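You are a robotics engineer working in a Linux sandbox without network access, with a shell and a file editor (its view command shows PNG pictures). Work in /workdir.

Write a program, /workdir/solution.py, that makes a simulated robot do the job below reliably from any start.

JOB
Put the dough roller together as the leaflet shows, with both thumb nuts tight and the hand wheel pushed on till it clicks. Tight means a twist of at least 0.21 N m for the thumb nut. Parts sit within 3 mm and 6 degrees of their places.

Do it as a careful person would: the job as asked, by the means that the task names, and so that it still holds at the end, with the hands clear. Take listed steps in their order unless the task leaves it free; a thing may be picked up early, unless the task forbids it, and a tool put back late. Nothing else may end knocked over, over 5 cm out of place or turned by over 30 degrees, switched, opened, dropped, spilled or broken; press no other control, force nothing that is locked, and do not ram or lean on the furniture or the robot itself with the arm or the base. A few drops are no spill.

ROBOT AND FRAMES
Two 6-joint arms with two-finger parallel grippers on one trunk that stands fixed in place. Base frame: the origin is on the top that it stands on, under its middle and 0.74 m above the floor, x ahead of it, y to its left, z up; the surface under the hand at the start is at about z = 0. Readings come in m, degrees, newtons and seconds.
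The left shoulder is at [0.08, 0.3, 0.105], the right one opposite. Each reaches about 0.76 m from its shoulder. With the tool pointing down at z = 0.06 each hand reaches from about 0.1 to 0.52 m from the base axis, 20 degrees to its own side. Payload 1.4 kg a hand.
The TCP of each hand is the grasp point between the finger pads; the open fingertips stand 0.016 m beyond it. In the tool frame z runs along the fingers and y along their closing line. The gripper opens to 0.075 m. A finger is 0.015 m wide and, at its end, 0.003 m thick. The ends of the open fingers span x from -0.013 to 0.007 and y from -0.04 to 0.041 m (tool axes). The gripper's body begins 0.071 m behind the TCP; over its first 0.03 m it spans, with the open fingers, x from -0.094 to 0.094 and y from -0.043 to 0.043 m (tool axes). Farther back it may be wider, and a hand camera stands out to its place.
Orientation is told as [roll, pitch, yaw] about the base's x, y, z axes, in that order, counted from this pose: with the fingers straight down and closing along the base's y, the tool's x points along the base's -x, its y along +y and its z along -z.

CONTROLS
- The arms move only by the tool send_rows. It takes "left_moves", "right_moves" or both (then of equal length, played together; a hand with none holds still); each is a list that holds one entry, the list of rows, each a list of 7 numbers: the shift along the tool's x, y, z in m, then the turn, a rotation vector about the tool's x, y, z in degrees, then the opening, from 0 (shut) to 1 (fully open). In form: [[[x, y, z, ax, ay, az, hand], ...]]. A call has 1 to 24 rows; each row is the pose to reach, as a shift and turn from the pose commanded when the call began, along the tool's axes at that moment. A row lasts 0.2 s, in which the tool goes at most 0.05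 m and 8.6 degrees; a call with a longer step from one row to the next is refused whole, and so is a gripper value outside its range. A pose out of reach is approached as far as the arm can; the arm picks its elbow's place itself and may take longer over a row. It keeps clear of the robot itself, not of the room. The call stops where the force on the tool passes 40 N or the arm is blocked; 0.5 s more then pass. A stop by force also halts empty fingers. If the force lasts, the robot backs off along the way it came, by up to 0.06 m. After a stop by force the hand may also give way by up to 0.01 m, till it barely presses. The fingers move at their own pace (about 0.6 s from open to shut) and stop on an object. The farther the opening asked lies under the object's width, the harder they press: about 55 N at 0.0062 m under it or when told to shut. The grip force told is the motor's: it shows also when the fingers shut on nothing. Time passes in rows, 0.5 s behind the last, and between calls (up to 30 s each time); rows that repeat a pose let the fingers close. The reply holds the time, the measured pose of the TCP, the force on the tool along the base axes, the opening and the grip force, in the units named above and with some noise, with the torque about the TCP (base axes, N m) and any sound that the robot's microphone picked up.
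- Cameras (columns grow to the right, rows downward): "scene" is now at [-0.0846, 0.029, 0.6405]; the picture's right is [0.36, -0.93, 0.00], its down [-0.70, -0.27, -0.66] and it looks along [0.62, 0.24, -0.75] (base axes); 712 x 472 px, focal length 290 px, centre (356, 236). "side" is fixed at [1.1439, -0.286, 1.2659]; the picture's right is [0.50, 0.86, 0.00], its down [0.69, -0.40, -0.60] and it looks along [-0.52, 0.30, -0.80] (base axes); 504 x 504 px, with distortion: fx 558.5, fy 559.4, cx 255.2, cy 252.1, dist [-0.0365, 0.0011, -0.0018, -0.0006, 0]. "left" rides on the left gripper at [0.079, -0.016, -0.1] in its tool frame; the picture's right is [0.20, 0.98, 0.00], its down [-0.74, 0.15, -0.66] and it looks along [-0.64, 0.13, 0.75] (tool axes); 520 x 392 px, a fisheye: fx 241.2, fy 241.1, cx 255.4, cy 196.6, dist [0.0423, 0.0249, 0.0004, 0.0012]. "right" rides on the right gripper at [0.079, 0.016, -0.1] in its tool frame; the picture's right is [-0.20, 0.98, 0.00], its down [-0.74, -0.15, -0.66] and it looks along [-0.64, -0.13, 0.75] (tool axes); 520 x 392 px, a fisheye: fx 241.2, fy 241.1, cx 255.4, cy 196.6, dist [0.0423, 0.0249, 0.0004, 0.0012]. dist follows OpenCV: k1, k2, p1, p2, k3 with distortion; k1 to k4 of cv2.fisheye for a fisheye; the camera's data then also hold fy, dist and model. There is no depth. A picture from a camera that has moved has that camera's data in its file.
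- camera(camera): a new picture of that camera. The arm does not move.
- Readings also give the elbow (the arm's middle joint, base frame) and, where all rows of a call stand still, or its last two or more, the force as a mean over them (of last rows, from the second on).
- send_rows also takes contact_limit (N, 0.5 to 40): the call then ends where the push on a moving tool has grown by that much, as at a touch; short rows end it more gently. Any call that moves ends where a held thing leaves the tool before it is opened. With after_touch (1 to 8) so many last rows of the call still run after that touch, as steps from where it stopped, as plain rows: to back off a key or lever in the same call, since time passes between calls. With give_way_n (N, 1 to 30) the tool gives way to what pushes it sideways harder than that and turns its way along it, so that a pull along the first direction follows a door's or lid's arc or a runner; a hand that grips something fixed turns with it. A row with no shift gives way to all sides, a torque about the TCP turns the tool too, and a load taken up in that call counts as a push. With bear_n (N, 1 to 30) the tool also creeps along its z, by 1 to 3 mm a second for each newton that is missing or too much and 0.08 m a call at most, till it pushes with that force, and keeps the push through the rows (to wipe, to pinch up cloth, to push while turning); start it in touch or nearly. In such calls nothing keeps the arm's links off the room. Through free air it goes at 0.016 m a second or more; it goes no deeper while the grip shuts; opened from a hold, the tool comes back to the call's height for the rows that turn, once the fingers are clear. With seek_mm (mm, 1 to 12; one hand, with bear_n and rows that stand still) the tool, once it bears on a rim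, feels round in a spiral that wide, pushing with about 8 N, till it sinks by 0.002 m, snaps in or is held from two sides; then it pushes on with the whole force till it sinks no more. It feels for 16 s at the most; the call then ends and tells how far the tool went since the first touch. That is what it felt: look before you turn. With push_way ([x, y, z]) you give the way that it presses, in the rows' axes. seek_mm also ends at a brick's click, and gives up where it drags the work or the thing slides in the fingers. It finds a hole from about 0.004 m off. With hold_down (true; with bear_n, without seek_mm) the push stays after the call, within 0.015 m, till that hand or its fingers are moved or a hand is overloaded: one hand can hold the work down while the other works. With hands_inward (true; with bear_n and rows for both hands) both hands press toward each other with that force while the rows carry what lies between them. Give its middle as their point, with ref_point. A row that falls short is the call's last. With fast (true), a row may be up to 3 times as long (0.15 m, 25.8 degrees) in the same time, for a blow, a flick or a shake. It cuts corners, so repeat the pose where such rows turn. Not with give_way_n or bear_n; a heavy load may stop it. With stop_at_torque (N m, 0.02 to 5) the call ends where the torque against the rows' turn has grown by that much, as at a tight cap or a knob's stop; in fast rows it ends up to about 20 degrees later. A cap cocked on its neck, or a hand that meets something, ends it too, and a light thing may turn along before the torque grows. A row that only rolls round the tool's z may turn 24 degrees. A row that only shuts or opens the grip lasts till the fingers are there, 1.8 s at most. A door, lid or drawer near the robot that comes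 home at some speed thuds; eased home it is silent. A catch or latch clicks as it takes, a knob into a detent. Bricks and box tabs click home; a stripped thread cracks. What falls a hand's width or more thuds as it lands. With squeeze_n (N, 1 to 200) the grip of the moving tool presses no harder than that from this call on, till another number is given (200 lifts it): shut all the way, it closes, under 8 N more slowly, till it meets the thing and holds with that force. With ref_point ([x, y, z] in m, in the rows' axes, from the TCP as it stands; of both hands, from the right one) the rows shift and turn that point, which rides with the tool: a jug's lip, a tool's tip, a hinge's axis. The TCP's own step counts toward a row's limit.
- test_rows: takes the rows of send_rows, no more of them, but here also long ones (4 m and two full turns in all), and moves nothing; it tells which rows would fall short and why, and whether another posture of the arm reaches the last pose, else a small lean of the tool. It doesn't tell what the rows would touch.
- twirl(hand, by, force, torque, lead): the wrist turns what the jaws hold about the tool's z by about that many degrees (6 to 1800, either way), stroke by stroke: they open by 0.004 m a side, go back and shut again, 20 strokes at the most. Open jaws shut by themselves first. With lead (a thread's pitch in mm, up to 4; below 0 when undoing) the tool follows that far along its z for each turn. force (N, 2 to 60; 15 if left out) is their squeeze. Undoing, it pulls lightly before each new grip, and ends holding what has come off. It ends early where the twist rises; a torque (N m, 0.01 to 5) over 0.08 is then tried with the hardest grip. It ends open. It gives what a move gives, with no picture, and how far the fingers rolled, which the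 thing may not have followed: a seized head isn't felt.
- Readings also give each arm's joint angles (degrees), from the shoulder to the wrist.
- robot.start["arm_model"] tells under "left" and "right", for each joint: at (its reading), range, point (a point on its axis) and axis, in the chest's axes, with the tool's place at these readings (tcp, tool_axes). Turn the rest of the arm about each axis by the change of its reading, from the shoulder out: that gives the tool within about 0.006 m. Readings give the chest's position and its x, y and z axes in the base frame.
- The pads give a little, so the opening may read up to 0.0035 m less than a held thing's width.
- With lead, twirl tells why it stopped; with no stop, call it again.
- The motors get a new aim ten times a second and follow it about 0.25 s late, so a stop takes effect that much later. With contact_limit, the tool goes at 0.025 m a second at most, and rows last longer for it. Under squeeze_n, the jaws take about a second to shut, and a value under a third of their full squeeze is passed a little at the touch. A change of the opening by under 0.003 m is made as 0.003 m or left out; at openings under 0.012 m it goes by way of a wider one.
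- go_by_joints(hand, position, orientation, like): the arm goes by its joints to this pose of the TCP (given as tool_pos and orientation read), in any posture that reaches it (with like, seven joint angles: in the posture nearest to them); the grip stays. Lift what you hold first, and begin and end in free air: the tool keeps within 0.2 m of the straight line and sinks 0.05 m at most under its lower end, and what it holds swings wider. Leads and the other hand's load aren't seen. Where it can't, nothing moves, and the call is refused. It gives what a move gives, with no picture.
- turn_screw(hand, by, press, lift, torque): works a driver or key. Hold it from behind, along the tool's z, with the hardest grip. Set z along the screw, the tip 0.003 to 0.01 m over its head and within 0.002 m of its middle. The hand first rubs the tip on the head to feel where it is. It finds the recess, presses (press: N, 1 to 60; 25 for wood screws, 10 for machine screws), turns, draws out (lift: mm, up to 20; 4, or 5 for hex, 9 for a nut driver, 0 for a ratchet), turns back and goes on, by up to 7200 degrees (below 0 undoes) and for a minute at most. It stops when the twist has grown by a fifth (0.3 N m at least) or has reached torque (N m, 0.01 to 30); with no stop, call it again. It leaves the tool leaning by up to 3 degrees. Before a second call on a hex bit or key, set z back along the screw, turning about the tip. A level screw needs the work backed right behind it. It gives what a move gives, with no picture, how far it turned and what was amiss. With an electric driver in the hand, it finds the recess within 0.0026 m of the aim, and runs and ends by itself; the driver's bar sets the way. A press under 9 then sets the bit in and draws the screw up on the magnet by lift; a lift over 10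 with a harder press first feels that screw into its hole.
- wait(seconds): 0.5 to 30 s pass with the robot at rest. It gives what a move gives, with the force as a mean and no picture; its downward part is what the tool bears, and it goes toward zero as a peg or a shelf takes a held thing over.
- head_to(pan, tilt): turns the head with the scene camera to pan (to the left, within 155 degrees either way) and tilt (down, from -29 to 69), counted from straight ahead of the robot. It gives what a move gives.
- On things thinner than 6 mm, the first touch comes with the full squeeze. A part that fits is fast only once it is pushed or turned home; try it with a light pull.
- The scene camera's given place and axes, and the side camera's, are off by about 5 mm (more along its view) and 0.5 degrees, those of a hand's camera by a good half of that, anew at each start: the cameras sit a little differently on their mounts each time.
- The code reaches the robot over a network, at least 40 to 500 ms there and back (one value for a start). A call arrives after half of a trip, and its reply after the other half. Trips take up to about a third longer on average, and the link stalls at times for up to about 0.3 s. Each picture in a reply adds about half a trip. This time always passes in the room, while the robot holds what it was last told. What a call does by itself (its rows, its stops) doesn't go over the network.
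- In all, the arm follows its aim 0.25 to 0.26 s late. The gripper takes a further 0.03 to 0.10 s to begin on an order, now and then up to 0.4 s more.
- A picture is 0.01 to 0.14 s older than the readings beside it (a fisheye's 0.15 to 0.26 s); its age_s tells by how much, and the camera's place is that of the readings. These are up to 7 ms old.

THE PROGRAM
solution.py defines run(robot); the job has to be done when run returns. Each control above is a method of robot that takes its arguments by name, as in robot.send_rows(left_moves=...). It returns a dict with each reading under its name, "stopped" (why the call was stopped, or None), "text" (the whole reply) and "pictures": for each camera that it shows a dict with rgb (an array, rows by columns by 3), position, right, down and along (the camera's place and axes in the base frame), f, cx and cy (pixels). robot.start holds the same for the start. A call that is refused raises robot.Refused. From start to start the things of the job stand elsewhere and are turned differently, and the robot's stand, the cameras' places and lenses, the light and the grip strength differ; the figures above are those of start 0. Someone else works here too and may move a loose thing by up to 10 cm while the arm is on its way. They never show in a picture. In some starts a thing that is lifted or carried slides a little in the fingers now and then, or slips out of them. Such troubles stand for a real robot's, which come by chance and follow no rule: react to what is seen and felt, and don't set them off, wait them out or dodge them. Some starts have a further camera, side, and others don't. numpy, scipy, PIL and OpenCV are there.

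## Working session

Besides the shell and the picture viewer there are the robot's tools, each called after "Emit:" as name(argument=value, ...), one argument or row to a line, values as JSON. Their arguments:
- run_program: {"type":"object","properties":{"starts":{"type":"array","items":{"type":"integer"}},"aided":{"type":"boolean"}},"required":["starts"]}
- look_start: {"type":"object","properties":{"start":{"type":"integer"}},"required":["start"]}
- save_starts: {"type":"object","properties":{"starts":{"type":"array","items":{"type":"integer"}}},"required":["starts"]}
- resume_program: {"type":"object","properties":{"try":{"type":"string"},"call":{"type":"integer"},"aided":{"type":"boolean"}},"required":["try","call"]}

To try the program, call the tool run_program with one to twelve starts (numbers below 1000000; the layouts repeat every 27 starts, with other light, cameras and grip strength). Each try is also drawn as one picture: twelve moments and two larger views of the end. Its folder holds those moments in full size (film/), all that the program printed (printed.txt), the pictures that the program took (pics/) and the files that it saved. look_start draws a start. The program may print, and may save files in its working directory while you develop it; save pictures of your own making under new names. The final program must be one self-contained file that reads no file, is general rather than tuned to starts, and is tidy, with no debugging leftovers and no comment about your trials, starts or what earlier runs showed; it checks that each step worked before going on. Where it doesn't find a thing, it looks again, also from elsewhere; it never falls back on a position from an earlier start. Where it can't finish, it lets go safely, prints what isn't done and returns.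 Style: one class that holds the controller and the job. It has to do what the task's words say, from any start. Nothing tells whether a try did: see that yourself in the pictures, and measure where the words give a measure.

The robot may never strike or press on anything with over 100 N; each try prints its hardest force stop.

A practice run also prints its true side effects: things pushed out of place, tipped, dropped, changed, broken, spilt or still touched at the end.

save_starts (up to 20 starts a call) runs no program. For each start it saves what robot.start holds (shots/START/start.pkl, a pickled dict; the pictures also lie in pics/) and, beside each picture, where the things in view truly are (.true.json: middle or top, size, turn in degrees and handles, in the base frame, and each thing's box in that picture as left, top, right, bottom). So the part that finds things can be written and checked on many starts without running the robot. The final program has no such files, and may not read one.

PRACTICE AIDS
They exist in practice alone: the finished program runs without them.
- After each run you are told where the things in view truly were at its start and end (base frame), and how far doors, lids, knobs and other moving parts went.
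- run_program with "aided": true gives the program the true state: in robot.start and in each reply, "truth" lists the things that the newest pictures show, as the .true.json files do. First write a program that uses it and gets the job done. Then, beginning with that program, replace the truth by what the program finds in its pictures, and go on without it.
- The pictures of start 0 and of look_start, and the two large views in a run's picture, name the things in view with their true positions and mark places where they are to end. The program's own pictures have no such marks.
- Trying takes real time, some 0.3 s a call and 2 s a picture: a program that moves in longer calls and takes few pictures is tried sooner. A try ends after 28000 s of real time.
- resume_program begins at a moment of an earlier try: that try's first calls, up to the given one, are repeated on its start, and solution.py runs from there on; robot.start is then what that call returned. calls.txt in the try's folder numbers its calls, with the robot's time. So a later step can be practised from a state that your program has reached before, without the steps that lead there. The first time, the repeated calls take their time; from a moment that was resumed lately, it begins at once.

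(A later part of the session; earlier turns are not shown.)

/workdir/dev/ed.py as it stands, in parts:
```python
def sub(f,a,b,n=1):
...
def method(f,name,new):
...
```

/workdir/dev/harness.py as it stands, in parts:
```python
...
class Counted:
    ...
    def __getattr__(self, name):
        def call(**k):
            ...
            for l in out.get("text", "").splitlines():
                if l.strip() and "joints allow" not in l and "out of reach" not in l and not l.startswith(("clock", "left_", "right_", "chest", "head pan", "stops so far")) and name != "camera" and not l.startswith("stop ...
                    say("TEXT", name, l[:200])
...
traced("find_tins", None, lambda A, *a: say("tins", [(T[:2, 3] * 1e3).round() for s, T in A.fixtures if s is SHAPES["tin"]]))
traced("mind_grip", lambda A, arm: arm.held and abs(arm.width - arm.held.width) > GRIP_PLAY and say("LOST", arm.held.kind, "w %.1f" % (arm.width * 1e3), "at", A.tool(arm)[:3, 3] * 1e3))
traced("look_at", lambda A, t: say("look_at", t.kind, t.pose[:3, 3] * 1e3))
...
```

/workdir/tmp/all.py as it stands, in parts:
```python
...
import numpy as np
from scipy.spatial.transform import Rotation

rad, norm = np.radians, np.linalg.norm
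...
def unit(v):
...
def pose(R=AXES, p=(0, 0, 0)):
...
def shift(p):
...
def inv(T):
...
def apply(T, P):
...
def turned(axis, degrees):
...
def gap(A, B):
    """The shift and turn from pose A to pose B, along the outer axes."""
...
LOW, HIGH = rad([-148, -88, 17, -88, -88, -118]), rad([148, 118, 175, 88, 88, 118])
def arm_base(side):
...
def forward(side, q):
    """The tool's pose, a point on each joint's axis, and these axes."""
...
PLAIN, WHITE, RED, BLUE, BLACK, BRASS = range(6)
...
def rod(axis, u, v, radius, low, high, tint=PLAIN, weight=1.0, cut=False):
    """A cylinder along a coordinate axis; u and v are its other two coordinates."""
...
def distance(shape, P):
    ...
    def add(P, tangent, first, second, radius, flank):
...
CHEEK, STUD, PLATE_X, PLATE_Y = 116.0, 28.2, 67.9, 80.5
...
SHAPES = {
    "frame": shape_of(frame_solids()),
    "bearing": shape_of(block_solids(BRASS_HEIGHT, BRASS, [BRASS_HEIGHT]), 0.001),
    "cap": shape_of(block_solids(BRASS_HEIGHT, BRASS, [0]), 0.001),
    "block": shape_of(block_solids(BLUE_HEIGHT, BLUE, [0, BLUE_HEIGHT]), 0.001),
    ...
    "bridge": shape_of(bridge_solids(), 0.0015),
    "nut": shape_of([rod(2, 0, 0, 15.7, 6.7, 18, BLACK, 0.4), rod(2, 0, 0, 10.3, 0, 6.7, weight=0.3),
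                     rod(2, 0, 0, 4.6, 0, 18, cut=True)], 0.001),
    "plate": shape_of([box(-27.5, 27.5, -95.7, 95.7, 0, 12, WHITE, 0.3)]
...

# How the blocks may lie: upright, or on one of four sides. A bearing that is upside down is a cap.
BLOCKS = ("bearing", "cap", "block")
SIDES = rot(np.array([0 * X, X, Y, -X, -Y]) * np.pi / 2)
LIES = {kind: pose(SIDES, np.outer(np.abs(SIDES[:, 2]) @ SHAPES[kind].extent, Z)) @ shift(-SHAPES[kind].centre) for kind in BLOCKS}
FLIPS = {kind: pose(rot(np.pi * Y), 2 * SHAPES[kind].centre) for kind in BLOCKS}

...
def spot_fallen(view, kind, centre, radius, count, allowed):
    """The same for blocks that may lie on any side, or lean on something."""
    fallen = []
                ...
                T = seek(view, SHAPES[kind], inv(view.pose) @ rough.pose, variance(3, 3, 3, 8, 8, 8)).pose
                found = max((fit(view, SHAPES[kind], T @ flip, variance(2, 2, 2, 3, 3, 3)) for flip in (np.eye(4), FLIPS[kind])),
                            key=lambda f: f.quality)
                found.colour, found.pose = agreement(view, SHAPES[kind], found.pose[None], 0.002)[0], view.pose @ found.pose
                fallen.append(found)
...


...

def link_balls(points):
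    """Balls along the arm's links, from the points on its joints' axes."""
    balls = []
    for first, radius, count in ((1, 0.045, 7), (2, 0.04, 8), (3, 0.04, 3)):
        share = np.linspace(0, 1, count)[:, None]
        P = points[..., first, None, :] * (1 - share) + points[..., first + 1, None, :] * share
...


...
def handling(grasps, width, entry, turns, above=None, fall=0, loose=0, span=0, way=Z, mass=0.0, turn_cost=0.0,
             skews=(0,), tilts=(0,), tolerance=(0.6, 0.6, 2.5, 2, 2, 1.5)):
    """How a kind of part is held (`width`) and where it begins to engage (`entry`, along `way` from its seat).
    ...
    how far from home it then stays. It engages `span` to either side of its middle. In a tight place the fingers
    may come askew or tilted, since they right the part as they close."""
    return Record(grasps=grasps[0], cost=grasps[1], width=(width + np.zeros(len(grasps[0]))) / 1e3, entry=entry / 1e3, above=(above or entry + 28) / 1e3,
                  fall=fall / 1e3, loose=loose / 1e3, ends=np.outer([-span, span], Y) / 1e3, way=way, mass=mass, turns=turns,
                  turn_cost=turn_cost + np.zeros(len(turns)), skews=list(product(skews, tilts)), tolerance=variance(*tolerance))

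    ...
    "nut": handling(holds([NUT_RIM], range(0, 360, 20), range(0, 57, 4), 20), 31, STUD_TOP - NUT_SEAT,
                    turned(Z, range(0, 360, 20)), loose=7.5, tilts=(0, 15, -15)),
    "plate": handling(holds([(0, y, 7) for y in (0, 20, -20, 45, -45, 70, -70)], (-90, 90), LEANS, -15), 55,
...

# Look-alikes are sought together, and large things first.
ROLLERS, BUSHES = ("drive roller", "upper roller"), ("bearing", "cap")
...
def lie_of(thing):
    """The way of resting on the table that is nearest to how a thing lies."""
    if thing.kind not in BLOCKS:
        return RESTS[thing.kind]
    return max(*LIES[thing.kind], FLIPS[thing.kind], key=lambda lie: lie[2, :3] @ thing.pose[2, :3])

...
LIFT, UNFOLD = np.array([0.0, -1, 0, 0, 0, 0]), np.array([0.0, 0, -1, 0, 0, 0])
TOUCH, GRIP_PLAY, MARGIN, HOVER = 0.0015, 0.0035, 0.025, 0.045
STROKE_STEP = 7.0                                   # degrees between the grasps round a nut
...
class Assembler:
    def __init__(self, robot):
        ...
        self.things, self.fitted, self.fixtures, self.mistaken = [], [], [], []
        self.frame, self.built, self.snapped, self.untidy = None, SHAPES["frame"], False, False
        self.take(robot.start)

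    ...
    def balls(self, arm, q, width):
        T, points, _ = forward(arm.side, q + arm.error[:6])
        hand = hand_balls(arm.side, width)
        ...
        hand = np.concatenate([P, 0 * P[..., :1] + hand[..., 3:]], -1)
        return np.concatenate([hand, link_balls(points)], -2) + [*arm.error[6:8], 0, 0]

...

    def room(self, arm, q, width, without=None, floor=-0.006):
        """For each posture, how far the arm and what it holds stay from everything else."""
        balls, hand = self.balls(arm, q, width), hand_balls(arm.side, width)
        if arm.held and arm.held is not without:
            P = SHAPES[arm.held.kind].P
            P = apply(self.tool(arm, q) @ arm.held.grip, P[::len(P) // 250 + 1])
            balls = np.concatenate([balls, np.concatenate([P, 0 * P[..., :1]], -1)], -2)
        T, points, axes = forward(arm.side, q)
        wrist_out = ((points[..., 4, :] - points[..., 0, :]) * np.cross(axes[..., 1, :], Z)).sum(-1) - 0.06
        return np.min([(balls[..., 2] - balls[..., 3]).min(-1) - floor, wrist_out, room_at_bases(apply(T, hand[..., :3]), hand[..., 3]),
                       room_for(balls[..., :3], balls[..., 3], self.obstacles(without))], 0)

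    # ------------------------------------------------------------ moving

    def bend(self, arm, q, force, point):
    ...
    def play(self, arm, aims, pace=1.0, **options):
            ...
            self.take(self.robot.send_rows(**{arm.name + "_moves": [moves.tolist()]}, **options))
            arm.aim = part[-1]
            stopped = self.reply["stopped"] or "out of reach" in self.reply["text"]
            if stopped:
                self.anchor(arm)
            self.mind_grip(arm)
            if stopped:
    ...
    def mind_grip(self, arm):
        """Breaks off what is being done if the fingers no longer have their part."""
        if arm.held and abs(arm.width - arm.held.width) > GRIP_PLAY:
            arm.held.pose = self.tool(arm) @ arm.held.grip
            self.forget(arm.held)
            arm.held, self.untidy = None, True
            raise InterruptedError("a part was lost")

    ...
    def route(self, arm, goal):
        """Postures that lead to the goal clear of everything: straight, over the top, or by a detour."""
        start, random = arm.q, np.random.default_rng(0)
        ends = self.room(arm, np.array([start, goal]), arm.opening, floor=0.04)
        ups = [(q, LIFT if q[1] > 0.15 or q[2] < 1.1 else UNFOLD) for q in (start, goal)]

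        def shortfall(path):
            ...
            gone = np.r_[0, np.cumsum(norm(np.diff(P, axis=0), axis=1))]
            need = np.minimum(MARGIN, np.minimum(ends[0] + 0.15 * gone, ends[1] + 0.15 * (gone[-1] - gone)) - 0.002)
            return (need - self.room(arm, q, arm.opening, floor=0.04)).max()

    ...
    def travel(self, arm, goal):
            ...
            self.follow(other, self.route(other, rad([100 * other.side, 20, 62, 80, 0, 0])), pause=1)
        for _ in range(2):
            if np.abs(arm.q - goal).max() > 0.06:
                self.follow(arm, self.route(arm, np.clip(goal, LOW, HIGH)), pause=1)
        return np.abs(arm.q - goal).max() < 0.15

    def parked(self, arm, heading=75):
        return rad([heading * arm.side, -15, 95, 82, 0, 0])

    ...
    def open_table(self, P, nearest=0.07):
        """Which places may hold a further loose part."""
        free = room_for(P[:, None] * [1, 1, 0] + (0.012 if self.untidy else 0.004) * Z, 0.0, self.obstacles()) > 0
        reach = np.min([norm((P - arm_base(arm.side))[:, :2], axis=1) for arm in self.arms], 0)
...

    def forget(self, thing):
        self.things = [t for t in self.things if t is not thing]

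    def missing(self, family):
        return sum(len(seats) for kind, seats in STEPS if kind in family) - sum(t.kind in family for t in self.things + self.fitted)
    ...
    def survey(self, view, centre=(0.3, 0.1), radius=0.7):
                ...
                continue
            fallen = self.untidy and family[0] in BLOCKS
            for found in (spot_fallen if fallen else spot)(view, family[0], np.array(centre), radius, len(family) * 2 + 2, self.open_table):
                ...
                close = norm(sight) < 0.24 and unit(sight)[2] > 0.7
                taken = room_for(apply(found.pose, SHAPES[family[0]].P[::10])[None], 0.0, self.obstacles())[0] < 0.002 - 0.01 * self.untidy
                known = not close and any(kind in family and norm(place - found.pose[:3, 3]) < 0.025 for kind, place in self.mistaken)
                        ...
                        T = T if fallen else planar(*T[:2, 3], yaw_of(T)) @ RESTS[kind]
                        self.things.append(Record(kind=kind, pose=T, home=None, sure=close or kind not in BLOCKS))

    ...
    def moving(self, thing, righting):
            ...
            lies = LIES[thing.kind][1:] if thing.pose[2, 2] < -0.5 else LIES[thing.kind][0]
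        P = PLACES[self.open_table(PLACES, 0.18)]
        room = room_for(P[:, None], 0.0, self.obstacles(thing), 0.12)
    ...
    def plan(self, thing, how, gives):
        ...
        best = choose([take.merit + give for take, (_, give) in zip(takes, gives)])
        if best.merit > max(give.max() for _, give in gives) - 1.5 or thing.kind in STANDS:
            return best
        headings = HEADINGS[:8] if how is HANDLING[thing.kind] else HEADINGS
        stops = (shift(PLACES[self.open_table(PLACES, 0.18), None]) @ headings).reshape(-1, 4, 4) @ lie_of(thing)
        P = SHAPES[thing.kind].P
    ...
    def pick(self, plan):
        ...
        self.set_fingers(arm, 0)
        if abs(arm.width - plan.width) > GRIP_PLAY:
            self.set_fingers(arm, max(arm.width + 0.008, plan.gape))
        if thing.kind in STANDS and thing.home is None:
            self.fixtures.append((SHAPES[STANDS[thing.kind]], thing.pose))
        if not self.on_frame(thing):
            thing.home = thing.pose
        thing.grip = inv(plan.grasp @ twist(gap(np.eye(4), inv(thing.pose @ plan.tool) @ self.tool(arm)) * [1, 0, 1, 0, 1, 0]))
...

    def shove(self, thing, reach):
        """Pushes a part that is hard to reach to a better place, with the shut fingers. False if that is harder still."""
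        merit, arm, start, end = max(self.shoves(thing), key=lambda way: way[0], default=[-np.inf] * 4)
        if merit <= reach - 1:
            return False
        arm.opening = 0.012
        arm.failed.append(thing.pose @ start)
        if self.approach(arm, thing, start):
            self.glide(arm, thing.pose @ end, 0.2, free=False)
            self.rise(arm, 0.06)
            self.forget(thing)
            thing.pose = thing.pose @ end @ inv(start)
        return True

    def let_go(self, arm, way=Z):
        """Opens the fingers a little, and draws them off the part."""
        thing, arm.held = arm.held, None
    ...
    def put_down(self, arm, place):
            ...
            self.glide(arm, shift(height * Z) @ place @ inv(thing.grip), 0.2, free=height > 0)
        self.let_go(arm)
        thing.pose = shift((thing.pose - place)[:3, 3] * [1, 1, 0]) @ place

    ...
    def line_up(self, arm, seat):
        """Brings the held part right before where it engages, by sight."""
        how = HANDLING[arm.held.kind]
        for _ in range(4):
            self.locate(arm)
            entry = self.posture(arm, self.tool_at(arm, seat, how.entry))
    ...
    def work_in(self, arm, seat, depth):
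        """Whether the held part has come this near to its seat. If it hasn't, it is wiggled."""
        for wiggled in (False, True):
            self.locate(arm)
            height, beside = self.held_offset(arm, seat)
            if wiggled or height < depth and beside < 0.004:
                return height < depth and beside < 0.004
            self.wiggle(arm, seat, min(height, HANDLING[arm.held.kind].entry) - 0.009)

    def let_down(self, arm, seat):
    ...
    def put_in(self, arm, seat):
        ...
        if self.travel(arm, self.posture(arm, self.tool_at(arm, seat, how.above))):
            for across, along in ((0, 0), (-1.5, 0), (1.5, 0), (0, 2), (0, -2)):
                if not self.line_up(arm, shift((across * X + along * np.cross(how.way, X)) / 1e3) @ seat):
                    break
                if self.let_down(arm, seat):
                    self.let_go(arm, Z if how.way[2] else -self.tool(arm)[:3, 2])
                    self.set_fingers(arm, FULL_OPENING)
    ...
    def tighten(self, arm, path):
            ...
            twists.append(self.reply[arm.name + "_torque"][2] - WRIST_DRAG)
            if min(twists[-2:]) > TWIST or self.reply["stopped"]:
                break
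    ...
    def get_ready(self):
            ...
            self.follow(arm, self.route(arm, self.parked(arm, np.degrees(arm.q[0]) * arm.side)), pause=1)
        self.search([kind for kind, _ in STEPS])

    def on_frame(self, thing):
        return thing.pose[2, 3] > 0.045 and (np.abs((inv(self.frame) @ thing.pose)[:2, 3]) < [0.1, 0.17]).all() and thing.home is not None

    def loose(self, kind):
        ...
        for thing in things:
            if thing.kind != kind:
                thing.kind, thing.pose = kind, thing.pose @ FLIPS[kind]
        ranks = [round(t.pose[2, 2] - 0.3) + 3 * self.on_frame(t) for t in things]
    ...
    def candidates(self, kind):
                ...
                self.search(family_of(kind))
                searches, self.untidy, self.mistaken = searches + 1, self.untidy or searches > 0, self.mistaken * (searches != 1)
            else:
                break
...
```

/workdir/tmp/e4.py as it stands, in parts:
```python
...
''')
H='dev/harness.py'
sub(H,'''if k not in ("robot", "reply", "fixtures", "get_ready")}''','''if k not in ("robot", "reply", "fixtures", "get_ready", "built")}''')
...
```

```bash
cd /workdir && cat dev/ed.py && cat > tmp/e1.py <<'E'
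exec(open('/workdir/dev/ed.py').read())
sub('a','from scipy.spatial.transform','from scipy.spatial import Delaunay\nfrom scipy.spatial.transform')
sub('c','''rod(2, 0, 0, 15.7, 6.7, 18, BLACK, 0.4), rod(2, 0, 0, 10.3, 0, 6.7, weight=0.3),
                     rod(2, 0, 0, 4.6, 0, 18, cut=True)]''','''rod(2, 0, 0, 15.1, 6.25, 18, BLACK), rod(2, 0, 0, 9.9, 0, 6.25, weight=0.5),
                     rod(2, 0, 0, 4.8, 0, 18, cut=True)]''')
sub('e','''def link_balls(points):
    """Balls along the arm's links, from the points on its joints' axes."""
    balls = []
    for first, radius, count in ((1, 0.045, 7), (2, 0.04, 8), (3, 0.04, 3)):
''','''def link_balls(points, axes):
    """Balls along the upper arm, the forearm, the wrist and the motor that stands out from it."""
    balls, points = [], points + 0.078 * axes[..., 4:5, :] * (np.arange(6) == 5)[:, None]
    for first, radius, count in ((1, 0.045, 7), (2, 0.04, 8), (3, 0.04, 3), (4, 0.036, 3)):
''')
sub('f','T, points, _ = forward(arm.side, q + arm.error[:6])','T, points, axes = forward(arm.side, q + arm.error[:6])')
sub('f','link_balls(points)]','link_balls(points, axes)]')
method('f','room','''    def room(self, arm, q, width, without=None, floor=-0.006):
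        """For each posture, how far the arm and what it holds stay from everything else."""
        balls, hand = self.balls(arm, q, width), hand_balls(arm.side, width)
        T, points, axes = forward(arm.side, q)
        rooms = [((points[..., 4, :] - points[..., 0, :]) * np.cross(axes[..., 1, :], Z)).sum(-1) - 0.06,
                 room_at_bases(apply(T, hand[..., :3]), hand[..., 3])]
        if arm.held and arm.held is not without:
            P, links = SHAPES[arm.held.kind].P, link_balls(points, axes)[..., :10, None, :]
            P = apply(self.tool(arm, q) @ arm.held.grip, P[::len(P) // 250 + 1])
            rooms += [room_at_bases(P, -0.02), (norm(P[..., None, ::3, :] - links[..., :3], axis=-1) - links[..., 3]).min((-1, -2))]
            balls = np.concatenate([balls, np.concatenate([P, 0 * P[..., :1]], -1)], -2)
        return np.min(rooms + [(balls[..., 2] - balls[..., 3]).min(-1) - floor,
                               room_for(balls[..., :3], balls[..., 3], self.obstacles(without))], 0)
''')
sub('f','''            if stopped:
                self.anchor(arm)
''','''            for each in self.arms if stopped else ():
                self.anchor(each)
''')
sub('f','if arm.held and abs(arm.width - arm.held.width) > GRIP_PLAY:','if arm.held and arm.width < arm.held.width - GRIP_PLAY:')
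sub('f','''        for _ in range(2):
            if np.abs(arm.q - goal).max() > 0.06:
                self.follow(arm, self.route(arm, np.clip(goal, LOW, HIGH)), pause=1)
        return np.abs(arm.q - goal).max() < 0.15
''','''        for _ in range(2):
            if np.abs(arm.q - goal).max() > 0.06:
                self.follow(arm, self.route(arm, np.clip(goal, LOW, HIGH)), pause=1)
                if self.blocked:
                    return False
        return np.abs(arm.q - goal).max() < 0.15
''')
sub('f','''            arm.aim = part[-1]
            stopped = self.reply["stopped"] or "out of reach" in self.reply["text"]
''','''            arm.aim, self.blocked = part[-1], bool(self.reply["stopped"])
            stopped = self.blocked or "out of reach" in self.reply["text"]
''')
sub('f','''        self.frame, self.built, self.snapped, self.untidy = None, SHAPES["frame"], False, False
''','''        self.frame, self.built, self.places = None, SHAPES["frame"], PLACES
        self.snapped = self.blocked = self.untidy = False
''')
sub('g','P = PLACES[self.open_table(PLACES, 0.18)]','P = self.free_places()')
sub('g','shift(PLACES[self.open_table(PLACES, 0.18), None])','shift(self.free_places()[:, None])')
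sub('g','''    def forget(self''','''    def free_places(self):
        return self.places[self.open_table(self.places, 0.18)]

    def forget(self''')
sub('h','''        self.search([kind for kind, _ in STEPS])
''','''        self.search([kind for kind, _ in STEPS])
        on_table = [T[:2, 3] for shape, T in self.obstacles() if shape is not SHAPES["tin"]] + [arm_base(side)[:2] for side in (1, -1)]
        self.places = PLACES[Delaunay(on_table).find_simplex(PLACES[:, :2]) >= 0]
''')
sub('h','''        if abs(arm.width - plan.width) > GRIP_PLAY:
            self.set_fingers(arm, max(arm.width + 0.008, plan.gape))
''','''        if abs(arm.width - plan.width) > GRIP_PLAY:
            self.set_fingers(arm, max(arm.width + 0.008, plan.gape))
            self.rise(arm, HOVER)
            self.lose(thing)
            return False
''')
sub('f','''            arm.held.pose = self.tool(arm) @ arm.held.grip
            self.forget(arm.held)
            arm.held, self.untidy = None, True
''','''            arm.held.pose = self.tool(arm) @ arm.held.grip
            self.lose(arm.held)
            arm.held = None
''')
sub('g','''    def missing(self''','''    def lose(self, thing):
        """Forgets a part that may have fallen over."""
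        self.forget(thing)
        self.untidy = True

    def missing(self''')
sub('h','''            if thing.kind != kind:
''','''            if thing.kind != kind or kind == "block" and thing.pose[2, 2] < -0.5:
''')
method('h','let_go','''    def let_go(self, arm, meant, way=Z):
        """Opens the fingers a little, turns the tool as it was meant to stand, and draws it off the part."""
        thing, arm.held = arm.held, None
        thing.pose = self.tool(arm) @ thing.grip
        self.relax(arm)
        self.set_fingers(arm, thing.width + 0.007)
        if norm(gap(self.tool(arm), meant)[3:]) > rad(3):
            self.glide(arm, pose(meant[:3, :3], apply(self.tool(arm), TIP) + 0.002 * way) @ shift(-TIP), free=False)
        self.rise(arm, 0.05, unit(way - meant[:3, 1] * (way @ meant[:3, 1])))
''')
sub('h','''        self.let_go(arm)
''','''        self.let_go(arm, self.tool(arm))
''')
sub('h','self.let_go(arm, Z if how.way[2]','self.let_go(arm, self.tool_at(arm, seat, 0), Z if how.way[2]')
sub('e','skews=(0,), tilts=(0,), tolerance=(0.6, 0.6, 2.5, 2, 2, 1.5)):','skews=(0,), tilts=(0,), tolerance=(0.6, 0.6, 2.5, 2, 2, 1.5), vague=1.6):')
sub('e','''    may come askew or tilted, since they right the part as they close."""''','''    may come askew or tilted, since they right the part as they close. `vague` is how far its sighted place may be off."""''')
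sub('e','tolerance=variance(*tolerance))','tolerance=variance(*tolerance), vague=vague / 1e3)')
sub('e','loose=7.5, tilts=(0, 15, -15)),','loose=7.5, tilts=(0, 15, -15), vague=3.6),')
sub('h','''            if wiggled or height < depth and beside < 0.004:
                return height < depth and beside < 0.004
            self.wiggle(arm, seat, min(height, HANDLING[arm.held.kind].entry) - 0.009)
''','''            engaged = height < depth and beside < 2.5 * how.vague
            if wiggled or engaged:
                return engaged
            self.wiggle(arm, seat, min(height, how.entry) - 0.009)
''')
sub('h','''        for wiggled in (False, True):
''','''        how = HANDLING[arm.held.kind]
        for wiggled in (False, True):
''')
sub('h','''((0, 0), (-1.5, 0), (1.5, 0), (0, 2), (0, -2)):
                if not self.line_up(arm, shift((across * X + along * np.cross(how.way, X)) / 1e3) @ seat):''','''((0, 0), (-1, 0), (1, 0), (0, 1), (0, -1)):
                if not self.line_up(arm, shift(how.vague * (across * X + along * np.cross(how.way, X))) @ seat):''')
sub('h','or self.reply["stopped"]:','or self.blocked:')
E
python3 tmp/e1.py && cat tmp/u15.py
```

```text
def sub(f,a,b,n=1):
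    p='/workdir/'+f if '/' in f else __import__('glob').glob('/workdir/src/'+f+'_*.py')[0]
    s=open(p).read();assert s.count(a)==n,(f,s.count(a),a[:80]);open(p,'w').write(s.replace(a,b))
def method(f,name,new):
    import re
    p=__import__('glob').glob('/workdir/src/'+f+'_*.py')[0];s=open(p).read()
    m=re.search(r'^    def %s\(.*?(?=^    def |^    # ---|^def |\Z)'%name,s,re.S|re.M);assert m,name
    tail=m[0][len(m[0].rstrip('\n')):]
    open(p,'w').write(s[:m.start()]+(new.strip('\n')+tail if new.strip() else '')+s[m.end():])
exec(open('dev/fake.py').read())
def load(st):
    A=Assembler(Record(start=reading(PARK)));f=sorted(glob.glob(sorted(glob.glob(f'runs/02[789]_start{st}')+glob.glob(f'runs/030_start{st}'))[-1]+'/s0*bearing.pkl'))[0]
    n,S,_=pickle.load(open(f,'rb'));A.frame=S['frame'];A.fixtures=[(SHAPES[s],T) for s,T in S['fixtures']];A.things=S['things']
    for t in A.things: t.pose=planar(*t.pose[:2,3],yaw_of(t.pose))@RESTS[t.kind];t.sure=True;t.home=None
    for a in A.arms:a.mount=np.diag([1,a.side,1,1])@MOUNT@np.diag([a.side,1,1,1])
    A.search=lambda *a:None
    return A
def desc(p):
    z=p.grasp[:3,2];sk=np.degrees(norm(gap(p.grasp,p.tool)[3:]));y=apply(p.grasp,TIP)[1]*1e3
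    return ('k%d'%sk if sk>1 else '')+('y%d'%round(y) if abs(y)>5 else '')
def go(A,arm,T):
    goal=A.posture(arm,T);path=A.route(arm,goal);q=np.vstack([np.linspace(a,b,30) for a,b in zip([arm.q]+path,path)]);r=A.room(arm,q,arm.opening);arm.q=goal
    return '[ROUTE %.0f]'%(r.min()*1e3) if r.min()<min(.008,r[0]-.004,r[-1]-.004) else ''
def step(A,kind,seat):
    txt=kind[:3]+':'
    for k in range(6):
        things=A.loose(kind)
        if not things: txt+='?';A.fitted.append(Record(kind=kind,pose=A.frame@seat));break
        p=A.choose(kind,seat);A.untidy=False;arm=p.arm;how=HANDLING[kind];txt+="" if p.thing.kind==kind and p.thing.pose[2,2]>0 else "{%s}"%p.thing.kind
        if kind not in STANDS and p.reach<-2.5:
            m,arm2,a,b=max(A.shoves(p.thing),key=lambda w:w[0],default=[-np.inf]*4)
            if m>p.reach-1: p.thing.pose=p.thing.pose@shift((b-a)[:3,3]*6/7);txt+='S%s%.1f(%d,%d)>'%(arm2.name[0],m,*p.thing.pose[:2,3]*1e3);continue
        txt+=p.arm.name[0].upper()+'%.1f'%-p.merit+('T' if p.thing.pose[2,2]<.8 else '')
        if not np.isfinite(p.merit): txt+='!!!(reach%.1f)'%p.reach
        else:
            txt+=desc(p)+('(r%.1f)'%p.reach if p.reach<-2 else '');arm.opening=p.gape
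            txt+=go(A,arm,shift(HOVER*Z)@p.thing.pose@p.tool);arm.held=p.thing;p.thing.grip=inv(p.grasp);arm.opening=0
            txt+=go(A,arm,A.tool_at(arm,p.goal,how.above) if p.last else shift(.03*Z)@p.goal@p.grasp);arm.held=None
        if not p.last and np.isfinite(p.merit): p.thing.pose=p.goal;txt+='>';continue
        if kind in STANDS: A.fixtures.append((SHAPES[STANDS[kind]],p.thing.pose))
        A.forget(p.thing);p.thing.pose=A.frame@seat;A.fitted.append(p.thing);break
    return txt
if __name__=='__main__':
  for st in map(int,sys.argv[1:]):
    A=load(st);t0=time.time();out=[step(A,kind,seat) for kind,seats in STEPS for seat in seats]
    print(st,'%.0fs'%(time.time()-t0),' '.join(out),flush=True)
```

```bash
cd /workdir && cat > tmp/e2.py <<'E'
exec(open('/workdir/dev/ed.py').read())
sub('dev/harness.py','abs(arm.width - arm.held.width) > GRIP_PLAY and say','arm.width < arm.held.width - GRIP_PLAY and say')
sub('dev/harness.py','"head pan", "stops so far")','"head pan", "stops so far", "hardest press")')
sub('tmp/u15.py','''    A.search=lambda *a:None
''','''    A.search=lambda *a:None
    on=[T[:2, 3] for shape, T in A.obstacles() if shape is not SHAPES["tin"]] + [arm_base(side)[:2] for side in (1, -1)];A.places=PLACES[Delaunay(on).find_simplex(PLACES[:, :2]) >= 0]
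''')
sub('tmp/u15.py',"return '[ROUTE %.0f]'%(r.min()*1e3) if r.min()<min(.008,r[0]-.004,r[-1]-.004) else ''","return '[ROUTE %.0f]'%(r.min()*1e3) if r.min()<min(.008,r[0]-.004,r[-1]-.004) else '*'*(len(path)==5)")
E
python3 tmp/e2.py; (python3 tmp/u15.py $(seq 0 13) > tmp/p1.txt 2>&1 &) ; timeout 570 python3 tmp/u15.py $(seq 14 26) > tmp/p2.txt 2>&1; cat tmp/p1.txt tmp/p2.txt
```

```text
0 56s bea:L0.7 bea:L0.8 dri:L0.2 blo:R2.1[ROUTE 5]>L0.6 blo:L1.9>L0.4 upp:L0.1 cap:L2.6 cap:L0.4 bri:L4.6>L3.0y55 nut:L0.0 nut:R1.5>L0.0 pla:L1.8 pla:L4.3k14y45>L0.5 whe:L1.1*
1 45s bea:L0.7[ROUTE 5] bea:R1.3 dri:L0.2 blo:L0.6 blo:R1.9 upp:L0.1 cap:L3.7 cap:L0.9 bri:L2.9y25 nut:L0.0 nut:L0.0 pla:L2.1 pla:L5.2k14y70(r-2.6)>L0.5 whe:R1.1
2 47s bea:L0.7 bea:R3.5 dri:L0.2 blo:L0.6 blo:R1.5 upp:L0.1 cap:L2.5 cap:R1.6 bri:L1.2y25 nut:L0.0 nut:L0.1 pla:L1.4y-20 pla:R2.8y20>L0.5 whe:L1.1*
3 43s bea:L0.7 bea:R1.7 dri:L0.9 blo:L0.6 blo:L1.2 upp:L0.1 cap:L2.7 cap:L0.5 bri:L2.0y25 nut:L0.0 nut:L0.0 pla:L1.7 pla:R2.1>L0.5 whe:L4.4y-26
4 41s bea:L0.7 bea:L0.9 dri:L0.2 blo:L0.6* blo:R1.0 upp:L0.1 cap:L2.8 cap:L0.9 bri:L0.6y-25 nut:L0.1 nut:R1.8>L0.0 pla:L1.6 pla:L2.0y45 whe:R1.1
5 43s bea:L0.7 bea:R1.9 dri:L0.2 blo:L1.0 blo:R1.5 upp:L0.1 cap:L2.5 cap:L0.4 bri:L1.6y25 nut:L0.0 nut:L0.5 pla:L1.0y20 pla:L1.1 whe:L1.1*
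6 52s bea:L0.7 bea:R2.6k14 dri:L0.2 blo:R2.1>L0.6 blo:R2.7>L0.5 upp:L0.1 cap:L3.3 cap:R0.7 bri:L2.3y25 nut:L0.4 nut:R0.2 pla:L3.4y20 pla:R2.3y20 whe:R1.1
7 51s bea:L0.8 bea:L0.9 dri:L0.2 blo:L1.0 blo:L1.6 upp:L0.1 cap:L4.1 cap:R0.6 bri:L2.8>L1.3y25 nut:L0.0 nut:R0.1 pla:R5.2* pla:R3.9k7y-45>L0.5 whe:R1.1
8 46s bea:L0.8 bea:R0.9 dri:L0.2 blo:L0.6 blo:R2.2>L0.6 upp:L0.2 cap:R4.4>L2.9 cap:R0.6 bri:L2.0y-25 nut:L0.0 nut:R0.1 pla:R6.3y20* pla:R2.0y-20 whe:R1.1
9 46s bea:L0.7 bea:R2.1k9 dri:L0.4 blo:R2.1>L0.6 blo:R0.8 upp:L0.1 cap:L3.3 cap:R0.8[ROUTE 6] bri:L1.5y25 nut:L1.0 nut:R1.6>L0.1 pla:L2.8y-20[ROUTE 1] pla:R2.1[ROUTE 8] whe:R1.1
10 39s bea:L0.7 bea:L3.7k31(r-2.4) dri:L0.4 blo:L0.8 blo:R0.8 upp:L0.2 cap:L2.9 cap:R0.8 bri:L1.6y25 nut:L1.0 nut:L1.3 pla:L2.2y20 pla:R1.9 whe:R1.1
11 46s bea:L1.3 bea:R2.3>L0.8 dri:L0.2 blo:L0.6 blo:R1.9 upp:L0.0 cap:L2.5 cap:L0.4[ROUTE 6] bri:L0.9y25 nut:L0.0 nut:L0.0 pla:L1.3 pla:L2.2y-20* whe:L1.1*
14 37s bea:L0.7 bea:R1.9 dri:L0.2 blo:L0.6 blo:L0.3 upp:L0.1 cap:L2.5 cap:L0.4 bri:L1.7y-25 nut:L0.0 nut:L0.3 pla:L1.1 pla:L1.2* whe:L1.1*
15 45s bea:L0.8 bea:L0.8 dri:L0.2 blo:L0.6 blo:R1.9>L0.4 upp:L0.2 cap:L2.9 cap:L0.5 bri:L5.2k15y55 nut:L0.3 nut:L0.4 pla:L8.0y-70 pla:R2.6y-20>L0.5 whe:R1.7
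16 48s bea:R2.3>L0.8 bea:R2.5>L0.9 dri:L0.2 blo:L0.6 blo:R0.6 upp:L0.1 cap:L3.6 cap:R2.1>L0.6 bri:L2.8>L1.2y25 nut:L1.0 nut:R0.1 pla:L4.7 pla:R2.0 whe:R1.1
17 44s bea:L0.8 bea:R2.0 dri:L0.5 blo:R2.1>L0.6 blo:L1.9k9 upp:L0.1 cap:L2.8 cap:R2.0>R0.5 bri:L2.0y25 nut:L0.0 nut:R0.1 pla:R4.8k14y20 pla:R1.0 whe:R1.1
18 39s bea:L0.9 bea:R1.0 dri:L0.2 blo:L0.6 blo:L0.7[ROUTE 5] upp:L0.1 cap:L3.9 cap:R0.9* bri:L2.2y25 nut:L0.0 nut:R1.5 pla:L2.9y20 pla:R3.3y-45>L0.5 whe:R1.1[ROUTE 1]
19 60s bea:L2.9[ROUTE 2]*>L0.8 bea:L5.3k18(r-3.0)>L0.7 dri:L1.4 blo:R2.3**>L0.7[ROUTE 6] blo:L3.1y-9>L0.4 upp:L0.9 cap:L3.2 cap:R4.0k15y9(r-2.0)>L0.4 bri:Sl-10.3(695,555)>Linf!!!(reach-inf) nut:L0.5 nut:Sr-8.3(-15,-219)>R3.1k14** pla:R2.0y20 pla:L0.5 whe:L4.5y-26
20 51s bea:L0.8 bea:R1.3 dri:L0.2 blo:L0.6 blo:R0.6[ROUTE 6] upp:L0.2 cap:L3.0 cap:R2.1[ROUTE 6]>L0.6 bri:L3.5>L1.9y25 nut:L0.0 nut:R0.3 pla:R3.6y-20 pla:R1.1 whe:R1.1
21 51s bea:L0.7 bea:L0.8 dri:L0.2 blo:L0.6 blo:R2.0>L0.5 upp:L0.1 cap:L2.6 cap:L0.5 bri:L0.7y-25 nut:L0.4 nut:R1.6>L0.1 pla:L2.5y20 pla:R2.5y-20 whe:R1.1
22 53s bea:L0.7 bea:R0.9 dri:L0.4 blo:L0.8 blo:R0.6 upp:L0.1 cap:L3.5 cap:R2.0>L0.5 bri:L1.6y25 nut:R1.5>L0.0 nut:R0.1 pla:L1.9y-20 pla:R1.8 whe:R1.1
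23 44s bea:L0.7 bea:L1.2 dri:L0.2 blo:L0.8 blo:L3.2y9[ROUTE 1]>L0.4 upp:L0.2 cap:L2.6 cap:L0.4 bri:L4.6y-25 nut:L0.0 nut:L1.0 pla:L2.8 pla:R2.1>L0.5 whe:L1.1*
24 54s bea:L0.7 bea:L0.8 dri:L0.2 blo:R2.1>L0.6[ROUTE 5] blo:L2.7 upp:L0.1 cap:L2.5 cap:R1.9[ROUTE 3]>L0.4 bri:L2.6k15y25 nut:L0.0 nut:L0.5 pla:L1.1 pla:R2.4y20>L0.5 whe:R1.1[ROUTE 7]
```

```bash
cd /workdir && cat > tmp/e3.py <<'E'
exec(open('/workdir/dev/ed.py').read())
sub('f','''        return np.min(rooms + [(balls[..., 2] - balls[..., 3]).min(-1) - floor,
                               room_for(balls[..., :3], balls[..., 3], self.obstacles(without))], 0)
''','''        rooms.append(room_for(balls[..., :3], balls[..., 3], self.obstacles(without)))
        return np.minimum(np.min(rooms, 0), (balls[..., 2] - balls[..., 3]).min(-1) - floor)
''')
sub('f','''        start, random = arm.q, np.random.default_rng(0)
        ends = self.room(arm, np.array([start, goal]), arm.opening, floor=0.04)
''','''        start, random, floors = arm.q, np.random.default_rng(0), np.array([[0], [0.04]])
        ends = self.room(arm, np.array([start, goal]), arm.opening, floor=floors)
''')
sub('f','np.minimum(ends[0] + 0.15 * gone, ends[1] + 0.15 * (gone[-1] - gone))','np.minimum(ends[:, :1] + 0.15 * gone, ends[:, 1:] + 0.15 * (gone[-1] - gone))')
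sub('f','self.room(arm, q, arm.opening, floor=0.04)).max()','self.room(arm, q, arm.opening, floor=floors)).max()')
E
python3 tmp/e3.py; (python3 tmp/u15.py 9 18 12 13 0 > tmp/p1.txt 2>&1 &) ; timeout 570 python3 tmp/u15.py 23 24 25 26 19 > tmp/p2.txt 2>&1; cat tmp/p1.txt tmp/p2.txt
```

```text
9 72s bea:L0.7 bea:R2.1k9 dri:L0.4 blo:R2.1>L0.6 blo:R0.8 upp:L0.1 cap:L3.3 cap:R0.8[ROUTE 6] bri:L1.5y25 nut:L1.0 nut:R1.6>L0.1 pla:L2.8y-20[ROUTE 4] pla:R2.1[ROUTE 8] whe:R1.1
18 57s bea:L0.9 bea:R1.0 dri:L0.2 blo:L0.6 blo:L0.7[ROUTE 5] upp:L0.1 cap:L3.9 cap:R0.9** bri:L2.2y25 nut:L0.0 nut:R1.5 pla:L2.9y20 pla:R3.3y-45>L0.5 whe:R1.1
12 49s bea:L0.7 bea:L0.9 dri:L0.2 blo:R2.1>L0.6 blo:R1.7 upp:L0.1 cap:L3.7 cap:R1.8 bri:L1.7y25 nut:L0.0 nut:L0.0 pla:L1.3 pla:R2.3y-20>L0.5 whe:L1.1*
13 49s bea:L0.8 bea:R0.9 dri:L0.2 blo:L0.8 blo:R0.6[ROUTE 5] upp:L0.3 cap:L2.9 cap:R2.1>L0.6 bri:L4.0>R2.3 nut:L0.5 nut:R0.1 pla:R4.5y20* pla:R3.6k15y-20>L0.5 whe:R1.1
0 55s bea:L0.7 bea:L0.8 dri:L0.2 blo:R2.1>L0.6 blo:L1.9>L0.4 upp:L0.1 cap:L2.6 cap:L0.4 bri:L4.6>L3.0y55 nut:L0.0 nut:R1.5>L0.0 pla:L1.8 pla:L4.3k14y45>L0.5 whe:L1.1*
12 62s bea:L0.7 bea:L0.9 dri:L0.2 blo:R2.1>L0.6 blo:R1.7 upp:L0.1 cap:L3.7 cap:R1.8 bri:L1.7y25 nut:L0.0 nut:L0.0 pla:L1.3 pla:R2.3y-20>L0.5 whe:L1.1*
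13 84s bea:L0.8 bea:R0.9 dri:L0.2 blo:L0.8 blo:R0.6[ROUTE 5] upp:L0.3 cap:L2.9 cap:R2.1>L0.6 bri:L4.0>R2.3 nut:L0.5 nut:R0.1 pla:R4.5y20* pla:R3.6k15y-20>L0.5 whe:R1.1
23 81s bea:L0.7 bea:L1.2 dri:L0.2 blo:L0.8 blo:L3.2y9>L0.4 upp:L0.2 cap:L2.6 cap:L0.4 bri:L4.6y-25 nut:L0.0 nut:L1.0 pla:L2.8 pla:R2.1>L0.5 whe:L1.1*
24 71s bea:L0.7 bea:L0.8 dri:L0.2 blo:R2.1>L0.6[ROUTE 5] blo:L2.7 upp:L0.1 cap:L2.5 cap:R1.9>L0.4 bri:L2.6k15y25 nut:L0.0 nut:L0.5 pla:L1.1 pla:R2.4y20>L0.5 whe:R1.1
25 52s bea:R2.3>L0.7 bea:R2.2 dri:L0.2 blo:L0.6 blo:R1.1 upp:L0.1 cap:L3.7 cap:R0.6 bri:L2.3y-25 nut:L0.1 nut:L0.4 pla:L2.6y20 pla:Sr-4.0(606,-62)>L3.5y20>L0.5 whe:R1.1
26 55s bea:R2.2*>L0.7 bea:R5.2y-9(r-2.9)>L0.8 dri:L0.2 blo:L0.6 blo:R1.6 upp:L0.1 cap:L3.1 cap:R0.6 bri:L1.7y-25 nut:L0.1 nut:R0.3** pla:R3.2>L1.6 pla:R2.4y-45>L0.5 whe:R1.6
19 53s bea:L2.9[ROUTE 2]*>L0.8 bea:L5.3k18(r-3.0)>L0.7 dri:L1.4 blo:R2.3**>L0.7[ROUTE 6] blo:L3.1y-9>L0.4 upp:L0.9 cap:L3.2 cap:R4.0k15y9(r-2.0)>L0.4 bri:Sl-10.3(695,555)>Linf!!!(reach-inf) nut:L0.5 nut:Sr-8.3(-15,-219)>R3.1k14** pla:R2.0y20 pla:L0.5 whe:L4.5y-26
```

```bash
cd /workdir && ls shots/19/pics; cat > tmp/w7.py <<'E'
__name__='x'
exec(open('/workdir/tmp/u15.py').read())
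def plot(A,out,extra=()):
    im=np.full((900,1100,3),255,np.uint8)
    px=lambda P:np.int32(np.stack([640-P[:,1]*750,700-P[:,0]*750],1))
    for sh,T in A.obstacles()+list(extra):
        for p in px(apply(T,sh.P)): cv2.circle(im,tuple(p),1,(0,0,0),-1)
    for p in px(A.places): cv2.circle(im,tuple(p),2,(0,160,0),-1)
    for s in (1,-1):
        for r in (.1,.5,.65): cv2.circle(im,tuple(px(arm_base(s)[None])[0]),int(r*750),(255,0,0),1)
    cv2.imwrite(out,im)
if len(sys.argv)>1:
    A=load(int(sys.argv[1]));plot(A,'tmp/m.png',[(SHAPES[STANDS[t.kind]],t.pose) for t in A.things if t.kind in STANDS])
E
python3 tmp/w7.py 19; python3 dev/mont.py tmp/m2.png 2 1 0 shots/19/pics/000_scene.png shots/19/pics/000_side.png
```

```text
000_left.json
000_left.png
000_right.json
000_right.png
000_scene.json
000_scene.png
000_side.json
000_side.png
```

View /workdir/tmp/m.png

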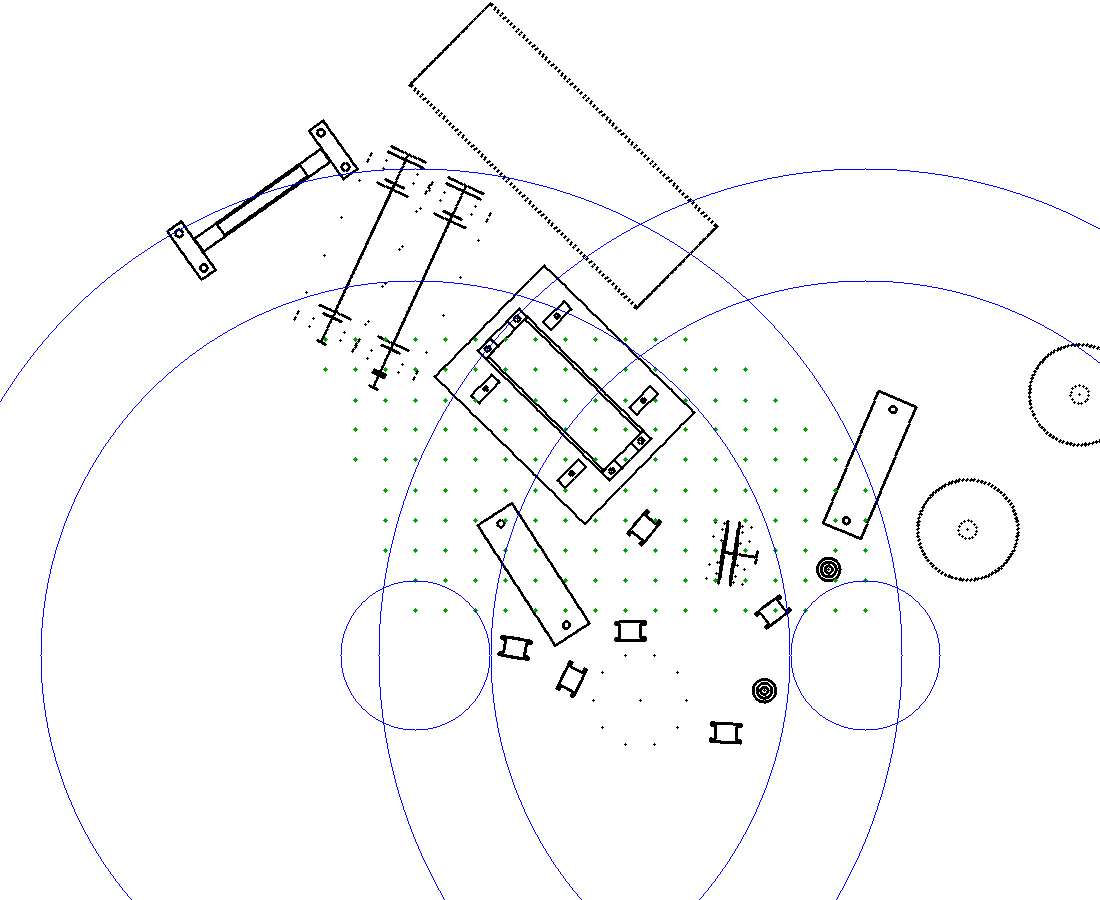

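View /workdir/shots/19/pics/000_scene.png

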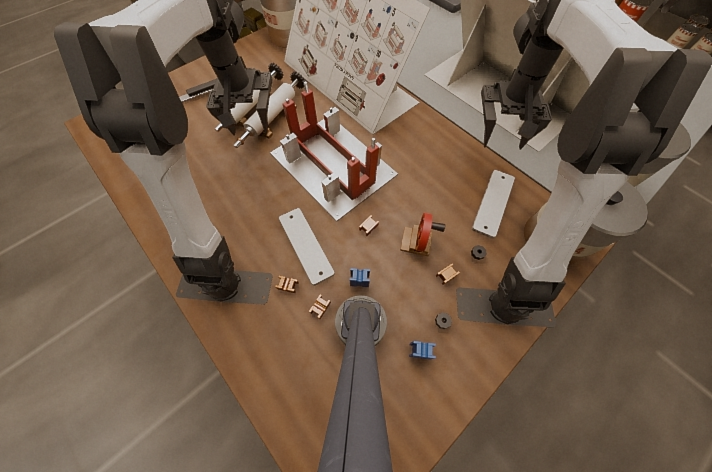

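```bash
cd /workdir && cat > tmp/e4.py <<'E'
exec(open('/workdir/dev/ed.py').read())
sub('c','''FLIPS = {''','''LIES |= {kind: shift(np.outer([0.023 * ("roller" in kind), 0.055, 0.095], Z)) for kind in SHAPES if kind not in BLOCKS}
FLIPS = {''')
sub('c','''# How the blocks may lie: upright, or on one of four sides. A bearing that is upside down is a cap.
''','''# How else things may lie: the blocks upright or on one of four sides, the others on the table or on top of something.
# A bearing that is upside down is a cap.
''')
sub('d','"""The same for blocks that may lie on any side, or lean on something."""','"""The same for things that have fallen, and may lean on something."""')
sub('d','''                found = max((fit(view, SHAPES[kind], T @ flip, variance(2, 2, 2, 3, 3, 3)) for flip in (np.eye(4), FLIPS[kind])),
                            key=lambda f: f.quality)
''','''                poses = [T, T @ FLIPS[kind]] if kind in FLIPS else [T]
                found = max((fit(view, SHAPES[kind], T, variance(2, 2, 2, 3, 3, 3)) for T in poses), key=lambda f: f.quality)
''')
sub('e','''    if thing.kind not in BLOCKS:
        return RESTS[thing.kind]
''','''    if thing.kind not in BLOCKS:
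        return LIES[thing.kind][0]
''')
sub('e','''# Look-alikes are''','''# Ways to hold the bridge by its end, to swing it round on the table.
BRIDGE_END = np.concatenate([holds([(x, CHEEK, 6)], [heading], range(0, 46, 5))[0] for x, heading in ((-27, 0), (27, 180))])

# Look-alikes are''')
sub('f','''        self.frame, self.built, self.places = None, SHAPES["frame"], PLACES
        self.snapped = self.blocked = self.untidy = False
''','''        self.frame, self.built, self.places, self.upset = None, SHAPES["frame"], PLACES, set()
        self.snapped = self.blocked = False
''')
sub('g','(0.012 if self.untidy else 0.004)','(0.012 if self.upset else 0.004)')
sub('g','        self.untidy = True\n','        self.upset.add(family_of(thing.kind))\n')
sub('g','fallen = self.untidy and family[0] in BLOCKS','fallen = family in self.upset')
sub('g','0.002 - 0.01 * self.untidy','0.002 - 0.01 * fallen')
sub('g','Record(kind=kind, pose=T, home=None, sure','Record(kind=kind, pose=T, home=T if fallen else None, sure')
sub('g','- 1.5 or thing.kind in STANDS:','- 1.5 or thing.kind == "wheel":')
sub('g','if how is HANDLING[thing.kind] else HEADINGS','if how is HANDLING[thing.kind] and thing.kind in PERIODS else HEADINGS')
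sub('h','''                searches, self.untidy, self.mistaken = searches + 1, self.untidy or searches > 0, self.mistaken * (searches != 1)
''','''                searches += 1
                if searches == 2:
                    self.upset.add(family_of(kind))
                    self.mistaken = []
''')
method('g','shoves','''    def slides(self, thing):
        """A part can be pushed by a side, and the bridge swung by an end. Gives the part's path, tool poses and the opening."""
        for face, slant in product(range(0, 360, 90), (0, 25, -25)):
            inward, way = turned(Z, [face, face + slant])[:, :3, 0]
            ray = 0.008 * Z - np.outer(np.arange(0, 0.15, 0.001), inward)
            beside = ray[np.argmax(distance(SHAPES[thing.kind], apply(inv(lie_of(thing)), ray)) > 0.017)]
            yield shift(np.outer([0.02, 0.04, 0.065], way)), holds([1e3 * beside], range(0, 360, 30), (0, 20, 40), 0, (0, 20, -20))[0], NARROW
        for end, angle in product(HALF_TURN, (-10, 10)) if thing.kind == "bridge" else ():
            pivot = end @ shift(-CHEEK / 1e3 * Y)
            yield pivot @ turned(Z, angle * np.arange(1, 4)) @ inv(pivot), end @ BRIDGE_END, 0.04

    def shoves(self, thing):
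        """Ways to slide a part to a better place: merit, arm, opening, and the tool's first and last pose in the part's frame."""
        lie = lie_of(thing)
        how, ground = HANDLING[thing.kind] if lie[2, 2] > 0.5 else TIPPING[thing.kind], thing.pose @ inv(lie)
        for path, grasps, gape in self.slides(thing):
            places = ground @ path @ lie
            if room_for(apply(places, SHAPES[thing.kind].P[::10]), 0.0, self.obstacles(thing)).min() < 0.008:
                continue
            reach = min(norm(places[-1, :3, 3] - arm_base(arm.side)) for arm in self.arms)
            gain = max(-4, *(self.taking(arm, thing, how, places[-1]).merit.max() for arm in self.arms)) - 20 * abs(reach - 0.35)
            slant = np.abs(unit(path[-1, :2, 3])).min()
            tools = ground @ np.array([shift(HOVER * Z), np.eye(4), path[-1]])[:, None] @ grasps
            for arm in self.arms:
                merit = self.merit(arm, tools, gape, thing).min(0) + 2 * (tools[1, :, :3, 2] @ -Z)
                yield merit.max() + gain - slant, arm, gape, *inv(thing.pose) @ tools[1:, merit.argmax()]
''')
method('h','shove','''    def shove(self, thing, reach):
        """Slides a part that is hard to reach to a better place. False if that is harder still."""
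        merit, arm, gape, start, end = max(self.shoves(thing), key=lambda way: way[0], default=[-np.inf] * 5)
        if merit <= reach - 1:
            return False
        arm.opening = gape
        arm.failed.append(thing.pose @ start)
        if self.approach(arm, thing, start):
            self.set_fingers(arm, NARROW)
            self.glide(arm, thing.pose @ end, 0.2, free=False)
            self.set_fingers(arm, gape)
            self.rise(arm, 0.06)
            self.forget(thing)
            thing.pose = thing.pose @ end @ inv(start)
        return True
''')
sub('tmp/u15.py','''m,arm2,a,b=max(A.shoves(p.thing),key=lambda w:w[0],default=[-np.inf]*4)
            if m>p.reach-1: p.thing.pose=p.thing.pose@shift((b-a)[:3,3]*6/7);''','''m,arm2,gp,a,b=max(A.shoves(p.thing),key=lambda w:w[0],default=[-np.inf]*5)
            if m>p.reach-1: p.thing.pose=p.thing.pose@b@inv(a);txt+='W'*(gp>.02);''')
E
python3 tmp/e4.py; python3 - <<'E'
exec(open('/workdir/dev/ed.py').read())
sub('f','TOUCH, GRIP_PLAY, MARGIN, HOVER = 0.0015, 0.0035, 0.025, 0.045','TOUCH, GRIP_PLAY, NARROW, MARGIN, HOVER = 0.0015, 0.0035, 0.012, 0.025, 0.045')
E
grep -n untidy src/*; python3 tmp/u15.py 25 & python3 tmp/u15.py 19; wait
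```

```text
25 44s bea:R2.3>L0.7 bea:R2.2 dri:L0.2 blo:L0.6 blo:R1.1 upp:L0.1 cap:L3.7 cap:R0.6 bri:L2.3y-25 nut:L0.1 nut:L0.4 pla:L2.6y20 pla:Sr-4.0(604,-57)>L3.5y20>L0.5 whe:R1.1
19 58s bea:L2.9[ROUTE 2]*>L0.8 bea:Sl-3.5(6,149)>L3.3y9**>L0.7 dri:L1.4 blo:R2.3**>L0.7[ROUTE 6] blo:L3.1y-9>L0.4 upp:L0.9 cap:L3.2 cap:R4.0k15y9(r-2.0)>L0.4 bri:Sl-10.3(698,560)>Linf!!!(reach-inf) nut:L0.5 nut:Sr-7.8(-17,-223)>R3.2k14*[ROUTE -2]>L0.0 pla:R2.0y20 pla:L0.5 whe:L4.5y-26
```

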